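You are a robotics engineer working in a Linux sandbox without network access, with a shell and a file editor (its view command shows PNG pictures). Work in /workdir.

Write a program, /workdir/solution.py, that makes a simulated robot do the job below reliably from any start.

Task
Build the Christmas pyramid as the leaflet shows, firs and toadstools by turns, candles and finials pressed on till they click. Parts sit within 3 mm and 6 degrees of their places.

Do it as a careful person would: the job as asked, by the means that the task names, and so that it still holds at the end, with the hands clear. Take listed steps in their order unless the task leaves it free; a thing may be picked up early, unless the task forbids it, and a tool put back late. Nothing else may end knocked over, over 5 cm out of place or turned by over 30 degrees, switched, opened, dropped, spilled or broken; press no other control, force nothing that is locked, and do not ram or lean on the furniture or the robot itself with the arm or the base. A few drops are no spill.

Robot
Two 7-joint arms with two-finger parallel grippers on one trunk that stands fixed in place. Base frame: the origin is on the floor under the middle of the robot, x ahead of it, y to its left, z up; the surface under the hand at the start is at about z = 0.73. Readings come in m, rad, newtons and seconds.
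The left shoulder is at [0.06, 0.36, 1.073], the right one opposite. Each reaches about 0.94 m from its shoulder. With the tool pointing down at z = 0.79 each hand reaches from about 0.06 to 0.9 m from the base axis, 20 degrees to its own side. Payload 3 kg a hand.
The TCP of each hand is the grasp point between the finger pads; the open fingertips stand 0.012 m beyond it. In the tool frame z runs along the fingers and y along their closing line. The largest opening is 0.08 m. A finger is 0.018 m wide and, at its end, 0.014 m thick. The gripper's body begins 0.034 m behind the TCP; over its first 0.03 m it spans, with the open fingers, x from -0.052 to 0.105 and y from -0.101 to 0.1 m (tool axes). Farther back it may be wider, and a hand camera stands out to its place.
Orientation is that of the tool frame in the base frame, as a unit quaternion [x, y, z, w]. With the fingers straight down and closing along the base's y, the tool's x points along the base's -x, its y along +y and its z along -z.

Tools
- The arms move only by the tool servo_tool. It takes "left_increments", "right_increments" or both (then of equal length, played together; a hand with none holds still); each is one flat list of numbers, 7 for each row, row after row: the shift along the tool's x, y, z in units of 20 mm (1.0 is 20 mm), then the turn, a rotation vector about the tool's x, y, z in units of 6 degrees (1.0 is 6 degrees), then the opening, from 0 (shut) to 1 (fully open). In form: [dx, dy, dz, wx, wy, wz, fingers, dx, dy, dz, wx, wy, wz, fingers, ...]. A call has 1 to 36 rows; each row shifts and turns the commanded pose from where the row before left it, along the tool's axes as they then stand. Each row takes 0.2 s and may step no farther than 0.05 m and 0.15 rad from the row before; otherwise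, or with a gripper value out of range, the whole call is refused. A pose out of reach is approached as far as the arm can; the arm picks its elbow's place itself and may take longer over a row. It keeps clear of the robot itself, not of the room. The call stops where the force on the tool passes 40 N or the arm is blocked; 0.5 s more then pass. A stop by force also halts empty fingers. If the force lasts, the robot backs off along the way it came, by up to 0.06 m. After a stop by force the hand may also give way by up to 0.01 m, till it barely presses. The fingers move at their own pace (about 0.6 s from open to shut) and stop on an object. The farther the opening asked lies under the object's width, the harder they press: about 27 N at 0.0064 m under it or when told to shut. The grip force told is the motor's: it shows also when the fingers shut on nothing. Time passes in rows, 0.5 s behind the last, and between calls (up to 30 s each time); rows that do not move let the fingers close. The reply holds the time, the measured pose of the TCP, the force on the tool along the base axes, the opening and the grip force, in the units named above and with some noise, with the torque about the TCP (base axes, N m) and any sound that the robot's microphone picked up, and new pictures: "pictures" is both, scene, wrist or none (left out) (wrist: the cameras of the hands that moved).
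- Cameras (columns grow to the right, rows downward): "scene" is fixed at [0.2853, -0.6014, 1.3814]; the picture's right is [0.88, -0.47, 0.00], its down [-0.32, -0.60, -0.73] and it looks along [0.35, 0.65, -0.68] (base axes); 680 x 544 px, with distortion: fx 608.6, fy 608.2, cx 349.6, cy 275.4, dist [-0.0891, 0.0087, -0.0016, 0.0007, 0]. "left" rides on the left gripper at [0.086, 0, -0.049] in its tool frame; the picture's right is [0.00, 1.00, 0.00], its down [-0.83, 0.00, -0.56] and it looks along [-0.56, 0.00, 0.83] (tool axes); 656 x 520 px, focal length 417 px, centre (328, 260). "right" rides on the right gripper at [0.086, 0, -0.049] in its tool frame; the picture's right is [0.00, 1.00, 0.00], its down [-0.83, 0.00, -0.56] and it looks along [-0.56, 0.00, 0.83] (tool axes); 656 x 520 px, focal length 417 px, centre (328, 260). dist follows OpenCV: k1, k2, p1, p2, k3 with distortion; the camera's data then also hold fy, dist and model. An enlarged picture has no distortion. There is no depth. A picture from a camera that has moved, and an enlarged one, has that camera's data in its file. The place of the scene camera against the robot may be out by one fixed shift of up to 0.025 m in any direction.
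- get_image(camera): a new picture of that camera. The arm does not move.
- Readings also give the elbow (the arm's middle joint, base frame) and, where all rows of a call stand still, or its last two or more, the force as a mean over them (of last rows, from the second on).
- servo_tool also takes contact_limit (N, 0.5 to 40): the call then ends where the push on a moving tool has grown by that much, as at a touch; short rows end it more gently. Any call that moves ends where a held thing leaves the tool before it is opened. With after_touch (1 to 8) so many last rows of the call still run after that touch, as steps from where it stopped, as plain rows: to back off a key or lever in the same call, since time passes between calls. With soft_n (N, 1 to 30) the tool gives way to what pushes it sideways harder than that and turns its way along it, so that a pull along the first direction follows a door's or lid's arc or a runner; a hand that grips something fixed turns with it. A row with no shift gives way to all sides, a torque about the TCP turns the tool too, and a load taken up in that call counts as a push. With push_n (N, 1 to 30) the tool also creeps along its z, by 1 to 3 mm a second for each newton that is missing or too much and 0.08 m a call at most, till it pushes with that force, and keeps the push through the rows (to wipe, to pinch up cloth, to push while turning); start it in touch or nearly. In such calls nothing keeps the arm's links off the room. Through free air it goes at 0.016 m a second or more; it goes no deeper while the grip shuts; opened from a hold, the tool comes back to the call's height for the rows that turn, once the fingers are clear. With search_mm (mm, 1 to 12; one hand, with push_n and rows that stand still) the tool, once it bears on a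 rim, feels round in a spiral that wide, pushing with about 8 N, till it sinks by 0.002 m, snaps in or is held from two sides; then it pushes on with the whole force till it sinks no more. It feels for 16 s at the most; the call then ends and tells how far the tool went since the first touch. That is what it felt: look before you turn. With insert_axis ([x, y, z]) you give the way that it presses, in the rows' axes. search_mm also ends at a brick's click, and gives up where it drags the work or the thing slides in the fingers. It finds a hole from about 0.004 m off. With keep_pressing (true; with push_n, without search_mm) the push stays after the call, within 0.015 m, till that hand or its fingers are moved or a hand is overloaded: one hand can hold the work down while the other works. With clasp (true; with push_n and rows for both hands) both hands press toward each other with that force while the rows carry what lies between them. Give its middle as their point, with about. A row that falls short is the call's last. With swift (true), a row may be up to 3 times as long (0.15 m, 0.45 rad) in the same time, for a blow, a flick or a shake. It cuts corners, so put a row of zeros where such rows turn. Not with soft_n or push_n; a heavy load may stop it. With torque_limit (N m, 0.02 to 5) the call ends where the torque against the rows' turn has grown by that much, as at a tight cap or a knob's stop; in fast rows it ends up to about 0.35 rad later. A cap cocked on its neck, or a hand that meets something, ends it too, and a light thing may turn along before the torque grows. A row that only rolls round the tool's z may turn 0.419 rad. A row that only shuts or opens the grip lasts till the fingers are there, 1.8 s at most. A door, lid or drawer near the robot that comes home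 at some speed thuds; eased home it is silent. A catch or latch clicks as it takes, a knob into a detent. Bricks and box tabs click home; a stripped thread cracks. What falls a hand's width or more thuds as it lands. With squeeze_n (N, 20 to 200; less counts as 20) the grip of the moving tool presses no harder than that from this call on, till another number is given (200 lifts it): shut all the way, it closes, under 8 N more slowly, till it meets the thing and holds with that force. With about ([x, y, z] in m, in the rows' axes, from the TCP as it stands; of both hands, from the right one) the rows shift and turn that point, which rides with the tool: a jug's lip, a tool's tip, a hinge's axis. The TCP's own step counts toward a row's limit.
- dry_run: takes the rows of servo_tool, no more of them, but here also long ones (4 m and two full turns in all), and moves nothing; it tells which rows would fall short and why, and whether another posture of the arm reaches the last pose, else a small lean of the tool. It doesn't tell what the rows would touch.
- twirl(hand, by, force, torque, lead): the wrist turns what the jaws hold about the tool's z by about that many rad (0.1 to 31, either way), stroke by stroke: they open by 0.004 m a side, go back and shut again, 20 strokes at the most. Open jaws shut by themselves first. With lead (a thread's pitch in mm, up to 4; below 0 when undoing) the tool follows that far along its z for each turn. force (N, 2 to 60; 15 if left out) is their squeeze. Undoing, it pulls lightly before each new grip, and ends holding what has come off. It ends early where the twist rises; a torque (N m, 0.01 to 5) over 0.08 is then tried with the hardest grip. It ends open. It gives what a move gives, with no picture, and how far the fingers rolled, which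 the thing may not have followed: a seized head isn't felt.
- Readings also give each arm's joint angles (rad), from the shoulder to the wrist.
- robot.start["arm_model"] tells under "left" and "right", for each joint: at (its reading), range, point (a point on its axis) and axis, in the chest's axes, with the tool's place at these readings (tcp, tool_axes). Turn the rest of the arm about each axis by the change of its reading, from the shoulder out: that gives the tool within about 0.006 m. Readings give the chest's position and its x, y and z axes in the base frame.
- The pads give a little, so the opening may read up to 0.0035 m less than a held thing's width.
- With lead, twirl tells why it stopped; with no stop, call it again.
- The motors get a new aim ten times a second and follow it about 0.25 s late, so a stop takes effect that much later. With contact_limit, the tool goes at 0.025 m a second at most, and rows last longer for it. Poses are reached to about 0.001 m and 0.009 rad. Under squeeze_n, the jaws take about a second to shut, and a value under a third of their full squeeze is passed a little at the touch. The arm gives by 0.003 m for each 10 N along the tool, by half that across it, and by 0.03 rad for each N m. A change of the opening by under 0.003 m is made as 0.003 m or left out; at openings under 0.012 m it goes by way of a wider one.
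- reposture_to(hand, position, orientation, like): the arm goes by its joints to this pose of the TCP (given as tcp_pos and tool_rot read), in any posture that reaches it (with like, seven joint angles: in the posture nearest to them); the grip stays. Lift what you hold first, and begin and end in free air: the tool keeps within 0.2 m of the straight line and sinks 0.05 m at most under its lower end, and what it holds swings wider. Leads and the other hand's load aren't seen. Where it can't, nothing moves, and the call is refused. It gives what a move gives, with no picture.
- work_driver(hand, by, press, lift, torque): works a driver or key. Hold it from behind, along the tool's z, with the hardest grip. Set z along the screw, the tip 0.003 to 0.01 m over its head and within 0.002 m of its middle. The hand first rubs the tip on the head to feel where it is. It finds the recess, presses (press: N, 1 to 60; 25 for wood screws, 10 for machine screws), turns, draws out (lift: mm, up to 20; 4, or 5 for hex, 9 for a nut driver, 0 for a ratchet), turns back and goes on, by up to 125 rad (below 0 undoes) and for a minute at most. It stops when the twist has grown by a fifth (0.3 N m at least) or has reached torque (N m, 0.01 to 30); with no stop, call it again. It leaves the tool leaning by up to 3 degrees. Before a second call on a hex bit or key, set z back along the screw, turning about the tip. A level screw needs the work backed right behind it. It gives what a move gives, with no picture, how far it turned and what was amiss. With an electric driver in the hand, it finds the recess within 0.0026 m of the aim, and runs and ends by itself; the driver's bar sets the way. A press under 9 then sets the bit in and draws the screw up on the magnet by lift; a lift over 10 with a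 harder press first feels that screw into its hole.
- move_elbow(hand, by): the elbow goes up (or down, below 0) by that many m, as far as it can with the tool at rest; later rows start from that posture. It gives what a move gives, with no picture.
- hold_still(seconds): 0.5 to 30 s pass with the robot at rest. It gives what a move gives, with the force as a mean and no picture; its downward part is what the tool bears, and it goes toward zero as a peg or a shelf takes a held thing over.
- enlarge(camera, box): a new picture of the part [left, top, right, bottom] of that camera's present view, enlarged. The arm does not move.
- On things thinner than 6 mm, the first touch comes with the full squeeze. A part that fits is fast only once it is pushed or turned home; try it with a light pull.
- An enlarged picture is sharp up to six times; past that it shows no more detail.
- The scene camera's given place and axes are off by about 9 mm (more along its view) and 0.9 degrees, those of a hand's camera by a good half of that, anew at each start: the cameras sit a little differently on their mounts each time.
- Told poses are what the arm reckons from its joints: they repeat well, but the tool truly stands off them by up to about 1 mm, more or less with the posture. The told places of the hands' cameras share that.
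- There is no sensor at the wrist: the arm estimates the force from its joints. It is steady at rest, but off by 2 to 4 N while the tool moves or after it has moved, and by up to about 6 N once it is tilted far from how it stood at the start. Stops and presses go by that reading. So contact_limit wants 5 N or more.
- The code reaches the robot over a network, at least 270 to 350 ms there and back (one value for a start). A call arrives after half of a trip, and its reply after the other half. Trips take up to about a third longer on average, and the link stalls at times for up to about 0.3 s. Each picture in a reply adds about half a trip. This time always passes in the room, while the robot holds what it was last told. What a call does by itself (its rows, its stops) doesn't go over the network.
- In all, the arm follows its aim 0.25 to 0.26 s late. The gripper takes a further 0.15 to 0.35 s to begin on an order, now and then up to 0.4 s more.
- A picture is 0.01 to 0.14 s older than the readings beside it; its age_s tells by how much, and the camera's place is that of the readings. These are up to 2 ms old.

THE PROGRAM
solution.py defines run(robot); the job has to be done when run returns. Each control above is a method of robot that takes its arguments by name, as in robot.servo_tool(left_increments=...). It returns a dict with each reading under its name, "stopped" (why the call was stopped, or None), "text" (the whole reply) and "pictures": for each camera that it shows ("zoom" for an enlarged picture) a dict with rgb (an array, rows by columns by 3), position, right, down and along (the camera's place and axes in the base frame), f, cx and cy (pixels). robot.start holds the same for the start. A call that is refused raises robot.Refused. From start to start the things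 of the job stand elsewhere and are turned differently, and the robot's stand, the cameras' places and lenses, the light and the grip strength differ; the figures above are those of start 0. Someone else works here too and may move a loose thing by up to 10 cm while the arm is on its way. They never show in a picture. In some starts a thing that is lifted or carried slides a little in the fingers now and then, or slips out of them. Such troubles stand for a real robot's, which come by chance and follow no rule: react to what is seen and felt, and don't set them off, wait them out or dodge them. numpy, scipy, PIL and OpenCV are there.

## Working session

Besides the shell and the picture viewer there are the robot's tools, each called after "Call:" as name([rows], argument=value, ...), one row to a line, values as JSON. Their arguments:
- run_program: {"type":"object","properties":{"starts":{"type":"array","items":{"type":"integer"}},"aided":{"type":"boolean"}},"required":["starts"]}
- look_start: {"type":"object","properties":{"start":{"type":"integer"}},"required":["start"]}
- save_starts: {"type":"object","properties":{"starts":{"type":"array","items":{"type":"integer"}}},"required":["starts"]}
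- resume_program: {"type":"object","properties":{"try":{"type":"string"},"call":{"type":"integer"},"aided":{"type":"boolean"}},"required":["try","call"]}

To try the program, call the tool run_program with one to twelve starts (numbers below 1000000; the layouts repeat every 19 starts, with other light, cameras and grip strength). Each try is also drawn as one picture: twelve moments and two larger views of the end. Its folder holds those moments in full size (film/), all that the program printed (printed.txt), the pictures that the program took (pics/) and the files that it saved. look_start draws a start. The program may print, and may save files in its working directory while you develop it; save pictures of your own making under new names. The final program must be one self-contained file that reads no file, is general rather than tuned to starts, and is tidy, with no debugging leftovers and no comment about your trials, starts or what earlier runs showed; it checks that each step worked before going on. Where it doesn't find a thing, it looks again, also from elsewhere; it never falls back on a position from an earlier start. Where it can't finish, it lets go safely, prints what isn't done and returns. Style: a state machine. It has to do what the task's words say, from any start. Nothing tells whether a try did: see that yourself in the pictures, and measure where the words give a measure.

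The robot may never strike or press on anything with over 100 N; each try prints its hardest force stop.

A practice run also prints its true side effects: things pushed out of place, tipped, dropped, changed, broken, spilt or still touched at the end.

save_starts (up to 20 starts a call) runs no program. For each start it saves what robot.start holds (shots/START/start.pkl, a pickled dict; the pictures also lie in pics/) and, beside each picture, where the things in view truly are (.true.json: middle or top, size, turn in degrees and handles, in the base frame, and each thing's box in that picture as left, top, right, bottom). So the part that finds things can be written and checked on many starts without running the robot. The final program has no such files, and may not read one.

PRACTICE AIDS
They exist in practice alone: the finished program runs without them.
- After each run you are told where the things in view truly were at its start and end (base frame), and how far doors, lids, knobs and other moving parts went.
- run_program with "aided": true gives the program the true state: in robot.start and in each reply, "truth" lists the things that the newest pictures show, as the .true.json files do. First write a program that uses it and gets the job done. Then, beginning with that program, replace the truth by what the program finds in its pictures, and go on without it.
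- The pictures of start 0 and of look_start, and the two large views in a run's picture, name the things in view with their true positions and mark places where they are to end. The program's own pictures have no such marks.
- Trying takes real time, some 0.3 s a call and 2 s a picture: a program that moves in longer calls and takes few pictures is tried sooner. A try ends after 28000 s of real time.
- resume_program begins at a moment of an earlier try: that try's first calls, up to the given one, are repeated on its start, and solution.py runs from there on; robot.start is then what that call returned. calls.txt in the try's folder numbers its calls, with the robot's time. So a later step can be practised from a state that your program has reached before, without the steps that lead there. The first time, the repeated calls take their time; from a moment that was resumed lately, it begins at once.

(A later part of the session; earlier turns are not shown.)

```bash
cd /workdir && cat src/a_geom.py src/b_parts.py
```

```text
import collections
import functools
import itertools
import math

import cv2
import numpy as np
from scipy.sparse.csgraph import dijkstra
from scipy.spatial.transform import Rotation

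MM = 1e-3
DEG = math.pi / 180
UP = np.array([0.0, 0.0, 1.0])
HANDS = ("left", "right")
TABLE_TOP = 0.73
PLAIN, RED, GREEN, WOOD, BROWN, WHITE, BOARD, TABLE = range(8)


# ------------------------------------------------------------------ poses

def unit(v):
    v = np.asarray(v, float)
    return v / (np.linalg.norm(v, axis=-1, keepdims=True) + 1e-12)


def norm(v):
    return np.linalg.norm(v, axis=-1)


def turn(rotvec):
    return Rotation.from_rotvec(rotvec).as_matrix()


def rotvec(matrix):
    return Rotation.from_matrix(matrix).as_rotvec()


def pose(p=(0, 0, 0), rot=None):
    """A 4 x 4 pose from a position and a rotation matrix."""
    t = np.eye(4)
    t[:3, 3] = p
    if rot is not None:
        t[:3, :3] = rot
    return t


def inverse(t):
    out = np.zeros_like(t)
    back = np.swapaxes(t[..., :3, :3], -1, -2)
    out[..., :3, :3] = back
    out[..., :3, 3] = -(back @ t[..., :3, 3:])[..., 0]
    out[..., 3, 3] = 1
    return out


def apply(t, points):
    return np.asarray(points, float) @ t[:3, :3].T + t[:3, 3]


def shifted(t, step):
    out = np.array(t, float)
    out[..., :3, 3] += step
    return out


def spin(angle):
    return pose(rot=turn(UP * angle))


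def heading(angle):
    return np.array([math.cos(angle), math.sin(angle), 0.0])


def yaw_of(t):
    return math.atan2(t[1, 0], t[0, 0])


def levelled(t, height=TABLE_TOP):
    """The pose set upright at that height."""
    return pose((t[0, 3], t[1, 3], height)) @ spin(yaw_of(t))


def wrap(angle, period=2 * math.pi):
    return (angle + period / 2) % period - period / 2


def angle_between(a, b):
    return math.atan2(norm(np.cross(a, b)), np.dot(a, b))


def aligning(a, b):
    """The least rotation that brings the direction a to b."""
    axis = np.cross(a, b)
    if norm(axis) < 1e-9:
        axis = np.cross(a, (1.0, 0.0, 0.0) if abs(a[0]) < 0.9 else (0.0, 1.0, 0.0))
    return turn(unit(axis) * angle_between(a, b))


def blend(a, b, share):
    """The pose at that share of the straight way from a to b."""
    rot = a[:3, :3] @ turn(rotvec(a[:3, :3].T @ b[:3, :3]) * share)
    return pose(a[:3, 3] + (b[:3, 3] - a[:3, 3]) * share, rot)


def matched(now, goal, turned):
    """The pose nearest to now that looks like goal, for a turned part or else for one with two like ends."""
    if turned:
        return pose(goal[:3, 3], aligning(now[:3, 2], goal[:3, 2]) @ now[:3, :3])
    return min(goal, goal @ spin(math.pi), key=lambda at: apart(now, at)[1])


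def apart(a, b):
    """Distance and angle between two poses."""
    return norm(a[:3, 3] - b[:3, 3]), norm(rotvec(a[:3, :3].T @ b[:3, :3]))


# ------------------------------------------------------------------ shapes

class Shape:
    """A rigid thing made of turned solids and prisms; it is described in mm and kept in m."""

    def __init__(self):
        self.cones = np.zeros((0, 6))      # x, y, r0, z0, r1, z1
        self.outlined = np.zeros(0, bool)  # cones whose outline is looked for
        self.blocks = []                   # the normals and offsets of each one's faces
        self.pieces = []                   # the corners of convex pieces that cover it all
        self.creases = np.zeros((0, 13))   # point, tangent, the two faces' normals, sharp
        self.skin = np.zeros((0, 7))       # point, normal, colour

    def lathe(self, profile, at=(0, 0), faint=()):
        """Adds a turned solid: rows of radius, height and the colour from there on, bottom first."""
        rz = np.array([row[:2] for row in profile], float) * MM
        centre = np.array([at[0], at[1], 0]) * MM
        step = np.diff(rz, axis=0)
        normals = unit(np.column_stack([step[:, 1], -step[:, 0]]))
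        colours = list(itertools.accumulate((row[2:] for row in profile), lambda a, b: b or a))
        rows = [[*centre[:2], *a, *b] for a, b in zip(rz, rz[1:])]
        self.cones = np.vstack([self.cones, rows])
        rim = np.array([heading(k * math.pi / 10) for k in range(20)])
        self.pieces += [np.vstack([centre + rim * r + UP * z for r, z in (a, b)])
                        for a, b in zip(rz, rz[1:]) if b[1] > a[1]]
        self.outlined = np.r_[self.outlined, normals[:, 0] > 0.2]
        for i in range(1, len(rz) - 1):
            if i in faint or rz[i, 0] < 1.5 * MM:
                continue
            out = self.ring(rz[i, 0], 0.8 * MM)
            sharp = normals[i - 1] @ normals[i] < 0.8 or colours[i - 1] != colours[i]
            self.add_creases(centre + out * rz[i, 0] + UP * rz[i, 1], np.cross(UP, out),
                             out * normals[i - 1, 0] + UP * normals[i - 1, 1],
                             out * normals[i, 0] + UP * normals[i, 1], sharp)
        pitch = max(2.2 * MM, rz[:, 0].max() / 9)
        for a, d, n, colour in zip(rz, step, normals, colours):
            count = int(round(norm(d) / pitch)) if colour and colour[0] != PLAIN else 0
            for k in range(count):
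                r, z = a + d * (k + 0.5) / count
                out = self.ring(r, pitch)
                self.add_skin(centre + out * r + UP * z, out * n[0] + UP * n[1], colour[0])
        return self

    def prism(self, outline, z0, z1, colour=PLAIN, frame=np.eye(4), edged=True):
        """Adds a convex outline, listed anticlockwise, drawn out from z0 to z1 in the given frame."""
        rot, origin = frame[:3, :3], frame[:3, 3] / MM
        low, high = (np.array([(x, y, z) for x, y in outline]) @ rot.T + origin for z in (z0, z1))
        up = rot[:, 2]
        sides = unit(np.cross(np.roll(low, -1, 0) - low, up))
        normals = np.vstack([sides, up, -up])
        self.blocks.append((normals, np.sum(normals * np.vstack([low, high[:1], low[:1]]), 1) * MM))
        self.pieces.append(np.vstack([low, high]) * MM)
        for i in range(len(low) if edged else 0):
            self.line(low[i - 1], low[i], sides[i - 1], -up)
            self.line(high[i - 1], high[i], sides[i - 1], up)
            self.line(low[i], high[i], sides[i - 1], sides[i])
        if colour != PLAIN:
            first, last = np.min(outline, 0), np.max(outline, 0)
            grid = first + (last - first) * (np.mgrid[:18, :6].reshape(2, -1).T + 0.5) / (18, 6)
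            for z, side in ((z0, -1), (z1, 1)):
                points = (np.column_stack([grid, np.full(len(grid), z)]) @ rot.T + origin) * MM
                inside = np.all(points @ sides.T < self.blocks[-1][1][:-2] - 1.5 * MM, 1)
                self.add_skin(points[inside], up * side, colour)
        return self

    def line(self, a, b, face, other, sharp=True):
        """Adds a straight edge between two faces."""
        a, b = np.array(a) * MM, np.array(b) * MM
        count = max(2, int(norm(b - a) / (0.8 * MM)))
        self.add_creases(a + np.outer((np.arange(count) + 0.5) / count, b - a), unit(b - a), face, other, sharp)
        return self

    def bare(self):
        """The same edges on a shape that hides nothing."""
        shape = Shape()
        shape.creases, shape.pieces = self.creases, self.pieces
        return shape

    @property
    def see_through(self):
        return not self.blocks and not len(self.cones)

    def add_creases(self, points, tangents, faces, others, sharp):
        parts = [np.broadcast_to(v, points.shape) for v in (points, tangents, faces, others)]
        self.creases = np.vstack([self.creases, np.column_stack(parts + [np.full(len(points), sharp)])])

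    def add_skin(self, points, normals, colour):
        rows = [points, np.broadcast_to(normals, points.shape), np.full(len(points), colour)]
        self.skin = np.vstack([self.skin, np.column_stack(rows)])

    @staticmethod
    def ring(radius, pitch):
        count = max(6, int(round(2 * math.pi * radius / pitch)))
        angles = (np.arange(count) + 0.5) * 2 * math.pi / count
        return np.column_stack([np.cos(angles), np.sin(angles), np.zeros(count)])

    def corners(self):
        return np.vstack(self.pieces)

    def ball(self):
        """Middle and radius of a ball round the whole shape."""
        low, high = self.corners.min(0), self.corners.max(0)
        return (low + high) / 2, norm(high - low) / 2

    def edges(self, eye):
        """Points of the edges that face the eye, their tangents, the way out, and which are outline."""
        c = self.creases
        ray = unit(eye - c[:, :3])
        a, b = np.sum(ray * c[:, 6:9], 1), np.sum(ray * c[:, 9:12], 1)
        rim = (a > 0) != (b > 0)
        keep = rim | ((np.minimum(a, b) > 0.06) & (c[:, 12] > 0))
        points, tangents, outs, rims = [c[keep, :3]], [c[keep, 3:6]], [c[keep, 6:9] + c[keep, 9:12]], [rim[keep]]
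        for x, y, r0, z0, r1, z1 in self.cones[self.outlined]:
            slope = (r1 - r0) / (z1 - z0)
            cosine = (r0 + slope * (eye[2] - z0)) / max(math.hypot(eye[0] - x, eye[1] - y), 1e-9)
            if abs(cosine) > 0.98:
                continue
            count = max(1, int(math.hypot(r1 - r0, z1 - z0) / (0.8 * MM)))
            for side in (-1, 1):
                out = heading(math.atan2(eye[1] - y, eye[0] - x) + side * math.acos(cosine))
                along = out * (r1 - r0) + UP * (z1 - z0)
                points.append(np.array([x, y, z0]) + out * r0 + np.outer((np.arange(count) + 0.5) / count, along))
                tangents.append(np.tile(unit(along), (count, 1)))
                outs.append(np.tile(out - UP * slope, (count, 1)))
                rims.append(np.ones(count, bool))
        return np.vstack(points), np.vstack(tangents), unit(np.vstack(outs)), np.concatenate(rims)

    def hides(self, points, eye):
        """Which of the points this shape hides from the eye; both are given in its own frame."""
        hidden = np.zeros(len(points), bool)
        d = eye - points
        with np.errstate(divide="ignore", invalid="ignore"):
            if len(self.cones):
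                x, y, r0, z0, r1, z1 = self.cones.T
                px, py, pz = points[:, :1] - x, points[:, 1:2] - y, points[:, 2:]
                dx, dy, dz = d[:, :1], d[:, 1:2], d[:, 2:]
                flat = np.abs(z1 - z0) < 1e-9
                t = (z0 - pz) / dz
                r = np.hypot(px + t * dx, py + t * dy)
                hit = flat & (t > 0) & (t < 1) & ((r - r0) * (r - r1) < 0)
                slope = (r1 - r0) / np.where(flat, 1, z1 - z0)
                here = r0 + slope * (pz - z0)
                qa = dx * dx + dy * dy - (slope * dz) ** 2
                qb = px * dx + py * dy - here * slope * dz
                root = np.sqrt(qb * qb - qa * (px * px + py * py - here * here))
                for t in ((-qb - root) / qa, (-qb + root) / qa):
                    z = pz + t * dz
                    hit |= ~flat & (t > 0) & (t < 1) & ((z - z0) * (z - z1) < 0)
                hidden |= hit.any(1)
            for normals, offsets in self.blocks:
                rate = d @ normals.T
                t = (offsets - points @ normals.T) / np.where(np.abs(rate) < 1e-12, 1e-12, rate)
                near, far = np.where(rate < -1e-12, t, 0).max(1), np.where(rate < -1e-12, 1, t).min(1)
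                hidden |= np.maximum(near, 0) < np.minimum(far, 1)
        return hidden


# ------------------------------------------------------------------ the parts, in mm

FOOT_TOP, SOCKET_CIRCLE, SOCKET_FLOOR, CUP_CIRCLE, CUP_FLOOR = 24, 72, 25, 76, 26
DISC_TOP, SEAT_CIRCLE, VANE_SEAT, ROD_TOP = 28, 35, 158, 178
SHOULDER, PILLAR_TOP, BEAM_HEIGHT = 123, 147, 12
QUARTERS = [heading(math.pi / 4 + k * math.pi / 2) for k in range(4)]


def foot_shape():
    shape = Shape().lathe([(0, 0), (95, 0, BROWN), (96, 15), (92.7, 24), (0, 24)], faint=(2,))
    shape.lathe([(8, 24), (8, 44), (5.2, 44), (3.2, 41.5), (3.2, 24), (0, 24)])
    for side in (-1, 1):
        shape.lathe([(12, 24), (12, 38), (6.4, 38), (5.3, 36.8), (5.3, 24), (0, 24)],
                    (side * SOCKET_CIRCLE, 0), faint=(3,))
    for way in QUARTERS:
        shape.lathe([(14, 24), (16, 26), (10.5, 26), (10.5, 39), (8.7, 39), (7.3, 37), (7.3, 26), (0, 26)],
                    way * CUP_CIRCLE, faint=(2, 5))
    return shape


def turntable_shape():
    shape = Shape().lathe([(0, 0), (1.7, 0), (3, 1.5), (3, 22), (53, 22), (54, 23, WOOD), (54, 28), (8, 28),
                           (8, 100), (5, 106, PLAIN), (3, 106), (3, 176.5), (0.7, 178), (0, 178)])
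    for way in QUARTERS:
        shape.lathe([(13.5, 28), (13.5, 34), (11.6, 34), (10.4, 32.8), (10.4, 28)], way * SEAT_CIRCLE, faint=(3,))
    return shape


def beam_shape():
    shape = Shape().prism([(-86, -13), (86, -13), (86, 13), (-86, 13)], 0, 12, BROWN)
    for x, r in ((-SOCKET_CIRCLE, 5.25), (0, 4.35), (SOCKET_CIRCLE, 5.25)):
        shape.lathe([(r + 1, 12), (r, 12), (r, 0)], (x, 0))
    return shape


def vane_shape():
    shape = Shape().lathe([(0, 0), (14, 0), (14, 24), (10, 24, RED), (10, 44), (5, 49), (0, 49)])
    for k in range(8):
        frame = spin(k * math.pi / 4) @ pose(UP * 14.2 * MM, turn((25 * DEG, 0, 0)))
        shape.prism([(12, -4.1), (80, -19), (84.2, 0), (80, 19), (12, 4.1)], -0.6, 1, WOOD, frame)
    return shape


def leaflet_shape():
    frame = pose(rot=turn((0, 30.5 * DEG, 0)) @ np.array([[0, 0, -1], [-1, 0, 0], [0, 1, 0]]))
    return Shape().prism([(-210, 0), (210, 0), (210, 297), (-210, 297)], -1, 0, WHITE, frame)


def stack(*rows, at=(0, 0)):
    """Balls along an upright line; each row gives a radius and the first and last height of its middles."""
    return [(at[0], at[1], z, r) for r, z0, z1 in rows for z in np.linspace(z0, z1, 1 + math.ceil((z1 - z0) / r))]


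def disc(radius, z, r):
    """Balls that fill a level disc."""
    rings = np.arange(radius - r, 0, -2 * r)
    return [(*(way[:2] * ring), z, r) for ring in rings for way in Shape.ring(ring, 1.5 * r)]


class Kind:
    """A kind of part: its looks, the balls that stand for it in clearance checks, how it can lie and be held.

    rests are the tilts (degrees) at which it can rest, each with its lift (mm) off the ground.
    grips are heights on its axis with its width there, the best first. plug is how deep it goes in.
    period is the range of its headings that differ, and mark the colour by which it is first spotted.
    """

    def __init__(self, name, count, shape, mark, balls, rests, grips=(), plug=0, period=None, clicks=False):
        self.name, self.count, self.shape, self.mark, self.clicks = name, count, shape, mark, clicks
        self.skin = np.random.default_rng(0).permutation(shape.skin)
        self.heart = self.skin[self.skin[:, 6] == mark, :3].mean(0)
        self.balls = np.array(balls, float) * MM
        self.rests = [(tilt * DEG, lift * MM) for tilt, lift in rests]
        self.grips = [(height * MM, width * MM) for height, width in grips]
        self.plug = plug * MM
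        self.period, self.turned = period and period * DEG, period != 180
        self.middle, self.size = shape.ball


FOOT = Kind("foot", 1, foot_shape(), BROWN,
            disc(97, 13, 12) + stack((9, 28, 36))
            + [ball for way in QUARTERS for ball in stack((13, 27, 29), at=way * CUP_CIRCLE)]
            + [ball for side in (-1, 1) for ball in stack((13, 28, 28), at=(side * SOCKET_CIRCLE, 0))],
            [(0, 0)], [(35, 16)], period=180)
TURNTABLE = Kind("turntable", 1, turntable_shape(), WOOD,
                 disc(55, 27.5, 6.5) + stack((3.5, 3, 20), (8.5, 34, 99), (3.5, 108, 175)),
                 [(0, 0), (23, 0), (108.8, 0)], [(154, 6), (88, 16), (64, 16)], plug=20, period=90)
FIR = Kind("fir", 2, Shape().lathe([(0, 0, WOOD), (9, 0), (10, 1), (10, 15, GREEN), (12.4, 15), (6.9, 28), (10.5, 28),
                                    (5, 40), (8, 40), (0.8, 56), (0, 56)]), GREEN,
           stack((10.5, 8, 8), (12.5, 16, 16), (10.5, 29, 29), (8, 41, 41), (4, 52, 52)),
           [(0, 0), (98.5, 0)], [(21, 24.8)], plug=6)
TOADSTOOL = Kind("toadstool", 2, Shape().lathe([(0, 0, WHITE), (9, 0), (10, 1), (10, 9), (7, 24, RED), (13.4, 24),
                                                (13.4, 30), (10.5, 38), (3.7, 43), (0, 43)], faint=(3, 6, 7)), RED,
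                 stack((10.5, 8, 8), (13.7, 27, 30)), [(0, 0), (82, 0)], [(27, 26.8)], plug=6)
PILLAR = Kind("pillar", 2, Shape().lathe([(0, 0, WOOD), (3.5, 0), (5, 1.5), (5, 13), (9.5, 13), (9.5, 27), (7.5, 30),
                                          (9.8, 35), (7.5, 40), (9, 53), (9.3, 68), (9, 83), (7.5, 96), (9.8, 101),
                                          (7.5, 106), (9.5, 109), (9.5, 123), (5, 123), (5, 145), (3, 147), (0, 147)]),
              WOOD, stack((5.5, 5, 5), (10.5, 18, 117), (5.5, 128, 143)),
              [(0, 1), (90, 0)], [(117, 19), (68, 18.6)], plug=13)
CANDLE = Kind("candle", 4, Shape().lathe([(0, 0, RED), (5.8, 0), (7, 1.5), (7, 62), (1.5, 70), (0, 70)]), RED,
              stack((7.5, 6, 62), (3, 71, 71)), [(0, 0), (90, 0)], [(53, 14), (38, 14)], plug=13, clicks=True)
BEAM = Kind("beam", 1, beam_shape(), BROWN,
            [(x, y, z, 4) for x in np.linspace(-82.5, 82.5, 30) for y in (-9.5, 0, 9.5) for z in (3.7, 8.3)],
            [(0, 8), (0, 0)], [(6, 26)], plug=54, period=180)
FINIAL = Kind("finial", 2, Shape().lathe([(0, 12), (5, 12), (5, 1.3), (6.3, 0, RED), (9.5, 0), (9.5, 13), (8, 19),
                                          (2.5, 23), (0, 23)], faint=(1, 2)), RED,
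              stack((10, 7, 13)), [(0, 0), (90, 0), (104, 0)], [(13.5, 19), (15.5, 19)], plug=12, clicks=True)
VANE = Kind("vane wheel", 1, vane_shape(), RED,
            stack((15, 10, 12), (10.5, 30, 40)) + disc(54, 14, 6) + disc(86, 14, 9)[:70],
            [(0, 10), (0, 0)], [(36, 20)], plug=20, period=45)
LEAFLET = Kind("leaflet", 1, leaflet_shape(), WHITE,
               [(0.508 * s + 13, y, 0.862 * s - 8, 20) for s in np.linspace(8, 292, 15)
                for y in np.linspace(-204, 204, 20)],
               [(0, 5.5)], period=80)
```

```bash
cd /workdir && cat src/c_fit.py
```

```text
# ------------------------------------------------------------------ seeing

LENS = pose((0.086, 0.0, -0.0491), unit([[0, 1, 0], [-0.82696, 0, -0.56228], [-0.56228, 0, 0.82696]]).T)
TABLE_HUE = np.array([-0.055, -0.195])
HUES = {RED: ((0.85, 0.05), (1.6, -0.05), 0.2), GREEN: ((-0.38, -0.22), (-0.72, -0.55), 0.12),
        WOOD: ((0.29, -0.16), (0.43, -0.42), 0.055), BROWN: ((0.31, 0.01), (0.52, -0.26), 0.05),
        WHITE: ((0.13, 0.09), (0.17, 0.05), 0.05), BOARD: ((0.01, 0.31), (0.05, 0.25), 0.055),
        TABLE: ((-0.01, -0.01), (0.0, 0.01), 0.05)}
OPPONENT = np.array([[1, 1, 1], [3, -3, 0], [1.5, 1.5, -3]], np.float32) / 3


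class View:
    """A picture of a hand's camera. mount is how the camera really sits against its told place."""

    def __init__(self, picture, opening, mount=np.eye(4), cast=None):
        self.rgb = np.asarray(picture["rgb"])
        axes = np.column_stack([picture["right"], picture["down"], picture["along"]])
        self.told = pose(picture["position"], Rotation.from_matrix(axes).as_matrix())
        self.tool = self.told @ inverse(LENS)
        self.pose = self.told @ mount
        self.f = picture["f"]
        self.centre = np.array([picture["cx"], picture["cy"]]) - 0.5
        self.size = np.array(self.rgb.shape[1::-1])
        self.image = cv2.GaussianBlur(self.rgb.astype(np.float32) @ OPPONENT.T, (0, 0), 0.8)
        self.maps, self.shadows = {}, {}
        self.fingers = Body(finger_shape(round(opening / MM)), self.tool)
        logs = np.log(cv2.GaussianBlur(self.rgb.astype(np.float32), (0, 0), 1) + 4)
        self.hues = logs[..., ::2] - logs[..., 1:2]
        self.cast = self.table_hue() if cast is None else cast

    def table_hue(self):
        """The hue of the green table top in this camera and light: the logs of red and of blue over green."""
        hues, hue = self.hues[::4, ::4].reshape(-1, 2), TABLE_HUE
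        for spread in (0.08, 0.06, 0.05, 0.04, 0.03, 0.03):
            hue = np.average(hues, 0, np.exp(-0.5 * (norm(hues - hue) / spread) ** 2) + 1e-9)
        return hue

    def colours(self):
        """For each pixel, how likely each of the colours is."""
        hues, odds = self.hues - self.cast.astype(np.float32), np.full(self.hues.shape[:2] + (8,), 0.08, np.float32)
        for colour, (a, b, spread) in HUES.items():
            off, way = hues - np.float32(a), np.float32(b) - np.float32(a)
            off -= np.clip(off @ way / (way @ way), 0, 1)[..., None] * way
            odds[..., colour] = np.exp(-0.5 * (off[..., 0] ** 2 + off[..., 1] ** 2) / spread ** 2)
        return odds / odds.sum(2, keepdims=True)

    def uncovered(self, bodies):
        """1 for the pixels in which neither the fingers nor any of the bodies show, else 0."""
        mask = np.ones(self.rgb.shape[:2], np.uint8)
        for body in [self.fingers, *bodies]:
            key = body.shape, body.pose.tobytes(), self.pose.tobytes()
            if key not in self.shadows:
                pieces = [apply(body.pose, piece) for piece in body.shape.pieces]
                pieces = [points[(points - self.eye) @ self.pose[:3, 2] > 0.01] for points in pieces]
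                self.shadows[key] = [cv2.convexHull(np.round(self.project(points)).astype(np.int32))
                                     for points in pieces if len(points) > 2]
            for hull in self.shadows[key]:
                cv2.fillConvexPoly(mask, hull, 0)
        return cv2.erode(mask, np.ones((3, 3), np.uint8))

    def lookup(self, image, points, *channels):
        """The image's values where the points show; 0 for those outside of it."""
        pixels = self.project(points)
        x, y = np.moveaxis(np.clip(pixels + 0.5, 0, self.size - 1).astype(np.int32), -1, 0)
        return image[(y, x, *channels)] * self.inside(pixels, 0)

    @property
    def eye(self):
        return self.pose[:3, 3]

    def project(self, points):
        d = (points - self.eye) @ self.pose[:3, :3]
        return self.f * d[..., :2] / np.maximum(d[..., 2:], 1e-3) + self.centre

    def inside(self, pixels, border=3):
        return np.all((pixels > border) & (pixels < self.size - 1 - border), axis=-1)

    def rays(self, pixels):
        d = (np.asarray(pixels, float) - self.centre) / self.f
        return np.concatenate([d, np.ones_like(d[..., :1])], -1) @ self.pose[:3, :3].T

    def on_level(self, pixels, z):
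        d = self.rays(pixels)
        return self.eye + d * (z - self.eye[2]) / np.minimum(d[..., 2:], -1e-3)

    @staticmethod
    def read(image, pixels):
        flat = pixels.reshape(-1, 2).astype(np.float32)
        padded = np.vstack([flat, np.zeros((-len(flat) % 256 or 256, 2), np.float32)]).reshape(-1, 256, 2)
        out = cv2.remap(image, padded, None, cv2.INTER_LINEAR, borderMode=cv2.BORDER_REPLICATE)
        return out.reshape(-1, *image.shape[2:])[:len(flat)].reshape(pixels.shape[:-1] + image.shape[2:])

    def grain(self, blur):
        """Direction and strength of the edges at every pixel, as a doubled angle."""
        if blur not in self.maps:
            level = cv2.blur(self.image[..., 0], (5, 5))[..., None] + 20
            gx = cv2.Sobel(self.image, cv2.CV_32F, 1, 0, scale=1 / 8) / level
            gy = cv2.Sobel(self.image, cv2.CV_32F, 0, 1, scale=1 / 8) / level
            xx, yy, xy = (gx * gx).sum(2), (gy * gy).sum(2), (gx * gy).sum(2)
            doubled = np.dstack([xx - yy, 2 * xy]) / (xx + yy + 0.035 ** 2)[..., None]
            self.maps[blur] = cv2.GaussianBlur(doubled, (0, 0), blur)
        return self.maps[blur]

    def profiles(self, pixels, normals, reach):
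        """Along each normal: the places of the edges and how much each is worth."""
        steps = np.arange(-reach - 2, reach + 3, dtype=float)
        line = pixels[:, None] + normals[:, None] * steps[:, None]
        side = normals[:, None, ::-1] * (1, -1)
        values = sum(self.read(self.image, line + side * k) for k in (-1.5, 0, 1.5)) / 3
        slope = norm(values[:, 2:] - values[:, :-2]) / 2
        left, mid, right = slope[:, :-2], slope[:, 1:-1], slope[:, 2:]
        strength = mid / (values[:, 2:-2, 0] + 20)
        worth = ((mid > left) & (mid >= right)) * strength ** 2 / (strength ** 2 + 0.025 ** 2)
        worth *= 0.5 + 0.5 * np.minimum(1, strength / 0.12)
        return steps[2:-2] + np.clip((right - left) / np.maximum(4 * mid - 2 * left - 2 * right, 1e-6), -1, 1), worth


class Body:
    """A shape at a pose."""

    def __init__(self, shape, at):
        self.shape, self.pose = shape, np.array(at, float)

    def hides(self, points, eye):
        back = inverse(self.pose)
        points, eye = apply(back, points), apply(back, eye)
        middle, radius = self.shape.ball
        d = eye - points
        share = np.clip(np.sum((middle - points) * d, 1) / np.sum(d * d, 1), 0, 1)
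        near = norm(points + d * share[:, None] - middle) < radius
        hidden = np.zeros(len(points), bool)
        if near.any():
            hidden[near] = self.shape.hides(points[near], eye)
        return hidden


def unhidden(points, eye, bodies):
    seen = np.ones(len(points), bool)
    for body in bodies:
        if seen.any():
            seen[seen] = ~body.hides(points[seen], eye)
    return seen


def visible_edges(body, view, others, most=400):
    """The body's edge points that the view shows: in its own frame, with their normals in the picture."""
    local, tangents, outs, rims = body.shape.edges(apply(inverse(body.pose), view.eye))
    points = apply(body.pose, local)
    pixels = view.project(points)
    keep = np.flatnonzero(view.inside(pixels))
    keep = keep[::max(1, len(keep) // (2 * most))]
    lifted = points[keep] + outs[keep] @ body.pose[:3, :3].T * 0.15 * MM
    screens = [body] + [b for b in others if b is not body] + [view.fingers] * (not body.shape.see_through)
    keep = keep[unhidden(lifted, view.eye, screens)]
    along = view.project(points[keep] + tangents[keep] @ body.pose[:3, :3].T * 0.1 * MM) - pixels[keep]
    length = np.cumsum(norm(along) / 0.1 * 0.8)
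    if len(keep):
        pick = np.diff(np.r_[-1, length // max(2.5, length[-1] / most)]) > 0
        keep, along = keep[pick], along[pick]
    return local[keep], unit(along[:, ::-1] * (1, -1)), rims[keep]


def edge_scores(body, views, poses, others=(), blur=1.5):
    """How well the pictures' edges agree with each of the poses, which lie near the body's."""
    total, count = np.zeros(len(poses)), 0
    for view in views:
        local, n, _ = visible_edges(body, view, others, most=150)
        if len(local):
            pixels = view.project(local @ np.swapaxes(poses[:, :3, :3], 1, 2) + poses[:, None, :3, 3])
            doubled = np.column_stack([n[:, 0] ** 2 - n[:, 1] ** 2, 2 * n[:, 0] * n[:, 1]])
            total += np.sum(np.sum(view.read(view.grain(blur), pixels) * doubled, 2) * view.inside(pixels, 0), 1)
            count += len(local)
    return total / max(count, 1)


class Play:
    """How far a pose may be off: shifts (mm) and turns (degrees) along a frame's axes, about its origin."""

    def __init__(self, frame, shifts, turns):
        self.pivot = frame[:3, 3].copy()
        self.basis = np.zeros((6, 6))
        self.basis[:3, :3] = frame[:3, :3] * np.multiply(shifts, MM)
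        self.basis[3:, 3:] = frame[:3, :3] * np.multiply(turns, DEG)

    def motion(self, amounts):
        twist = self.basis @ amounts
        rot = turn(twist[3:])
        return pose(self.pivot - rot @ self.pivot + twist[:3], rot)

    def effect(self, points, gradients):
        return np.hstack([gradients, np.cross(points - self.pivot, gradients)]) @ self.basis


class Fit:
    """Moves bodies and views, each within its play, till the bodies' edges lie on those in the pictures.

    plays pairs a list of bodies or views that move as one with their Play. A play of views with
    local set acts in each camera's own frame: that is the camera's seat on its mount.
    """

    def __init__(self, pairs, plays, others=(), reach=4 * MM, local=None):
        self.pairs, self.plays, self.local = pairs, plays, local
        self.amounts = np.zeros((len(plays), 6))
        self.first = {item: item.pose for items, _ in plays for item in items}
        self.others = list(dict.fromkeys(list(others) + [body for body, _ in pairs]))
        self.support, self.counts = {}, {}
        for share in (1, 0.35, 0):
            self.descend([self.observe(body, view, reach * share) for body, view in pairs])

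    def observe(self, body, view, reach):
        local, normals, _ = visible_edges(body, view, self.others)
        points = apply(body.pose, local)
        self.counts[body, view], self.support[body, view] = len(local), 0.0
        if len(local) < 4:
            return None
        pixels = view.project(points)
        width = int(np.clip(reach * view.f / np.median(norm(points - view.eye)), 4, 40))
        return (body, view, local, normals, pixels, width) + view.profiles(pixels, normals, width)

    def descend(self, found):
        for share in (1, 0.7, 0.5, 0.35, 0.25, 0.18):
            matrix, vector = np.eye(self.amounts.size), -self.amounts.ravel()
            for body, view, local, normals, first, width, places, worth in filter(None, found):
                points = apply(body.pose, local)
                pixels = view.project(points)
                miss = places - np.sum((pixels - first) * normals, 1)[:, None]
                spread = max(0.9, width * share / 2)
                odds = worth * np.exp(-0.5 * (miss / spread) ** 2)
                mass = odds.sum(1)
                weight = mass / (mass + 0.15)
                self.support[body, view] = float(np.mean(np.max((np.abs(miss) < 1.3) * worth, 1) > 0.15))
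                depth = (points - view.eye) @ view.pose[:3, 2]
                lean = -np.sum(normals * (pixels - view.centre), 1)
                gradients = np.column_stack([normals * view.f, lean]) / depth[:, None] @ view.pose[:3, :3].T
                rows = np.hstack([self.effect(k, body, view, points, gradients) for k in range(len(self.plays))])
                weight *= min(1.0, 60 / len(local)) / (0.3 + 0.2 * spread) ** 2
                matrix += rows.T @ (rows * weight[:, None])
                vector += rows.T @ (weight * np.sum(odds * miss, 1) / (mass + 1e-9))
            self.covariance = np.linalg.inv(matrix)
            self.amounts += (self.covariance @ vector).reshape(-1, 6)
            self.place()

    def effect(self, k, body, view, points, gradients):
        items, play = self.plays[k]
        if (body in items) == (view in items):
            return np.zeros((len(points), 6))
        if body in items:
            return play.effect(points, gradients)
        if play is self.local:
            return -play.effect(apply(inverse(view.pose), points), gradients @ view.pose[:3, :3])
        return -play.effect(points, gradients)

    def place(self):
        for item, first in self.first.items():
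            item.pose = first
        for (items, play), amounts in zip(self.plays, self.amounts):
            motion = play.motion(amounts)
            for item in items:
                item.pose = item.pose @ motion if play is self.local else motion @ item.pose

    def quality(self, *bodies):
        """The share of the bodies' edge points that have an edge of a picture on them."""
        keys = [key for key in self.counts if key[0] in bodies]
        return sum(self.support[k] * self.counts[k] for k in keys) / (sum(self.counts[k] for k in keys) + 6)


@functools.lru_cache(maxsize=None)
def finger_shape(opening):
    """The fingers in the tool's frame, with the edges of their pads that the hand's camera sees."""
    shape, front = Shape(), (1, 0, 0)
    for side in (-1, 1):
        def at(y):
            return side * (opening / 2 + y)

        shape.line((8.75, at(1), -6), (8.75, at(8), -6), front, -UP)
        shape.line((-8.75, at(1), -5.9), (-8.75, at(7.5), -5.9), (-1, 0, 0), -UP)
        shape.line((8.75, at(8.54), -5), (8.75, at(8.54), 7), front, front)
        shape.line((8.75, at(13.4), -5), (8.75, at(13.3), 7), front, (0, side, 0))
        shape.line((7, at(2), 10.28), (7, at(12), 10.28), front, UP)
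        for outline in ([(0, -6), (13.8, -6), (13.8, 10), (0, 10)], [(14, -34), (28, -34), (15, -6), (7, -6)]):
            shape.prism([(at(y), z) for y, z in outline][::side], -8.75, 8.75,
                        frame=pose(rot=np.eye(3)[[2, 0, 1]]), edged=False)
    return shape


def seat(views, mount):
    for view in views:
        view.pose = view.told @ mount
    return mount


def seat_by_fingers(views):
    """Finds roughly how one camera sits on its mount, from the fingers in its views."""
    pairs = [(Body(view.fingers.shape.bare(), view.tool), view) for view in views]
    steps = np.mgrid[-12:13:1.5, -12:13:1.5, -22:23:2.5].reshape(3, -1).T * MM
    seat(views, np.eye(4))
    scores = sum(edge_scores(pad, [view], shifted(np.tile(pad.pose, (len(steps), 1, 1)), -steps @ view.told[:3, :3].T),
                             blur=3) for pad, view in pairs)
    seat(views, pose(steps[np.argmax(scores)]))
    sliding = Play(np.eye(4), 5, 0)
    Fit(pairs, [(views, sliding)], local=sliding, reach=1.5 * MM)
    return inverse(views[0].told) @ views[0].pose


def seat_by_foot(views, foot):
    """Finds exactly how the camera sits, from the fingers and the foot; gives that and how well they fit."""
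    pads = {view: Body(view.fingers.shape.bare(), view.tool) for view in views}
    rough, grasp_point, results = inverse(views[0].told) @ views[0].pose, inverse(LENS)[:3, 3], []
    for lean in [np.zeros(3)] + [0.9 * DEG * heading(k * math.pi / 3) for k in range(6)]:
        first = seat(views, pose(grasp_point, turn(lean)) @ pose(-grasp_point) @ rough)
        for view, pad in pads.items():
            pad.pose = view.tool
        trial, seating = Body(foot.shape, levelled(foot.pose)), Play(np.eye(4), 4, 0.6)
        plays = [(views, seating), ([trial], Play(trial.pose, (6, 6, 1), (0.05, 0.05, 4)))]
        plays += [([view, pad], Play(view.tool, 0.5, 0.06)) for view, pad in pads.items()]
        fit = Fit([(body, view) for view in views for body in (pads[view], trial)], plays, local=seating, reach=6 * MM)
        quality = min(fit.quality(trial), np.mean([fit.quality(pad) for pad in pads.values()]) + 0.25)
        results.append((quality, first @ seating.motion(fit.amounts[0]), trial.pose))
        if quality > 0.82:
            break
    quality, mount, foot.pose = max(results, key=lambda result: result[0])
    return seat(views, mount), quality
```

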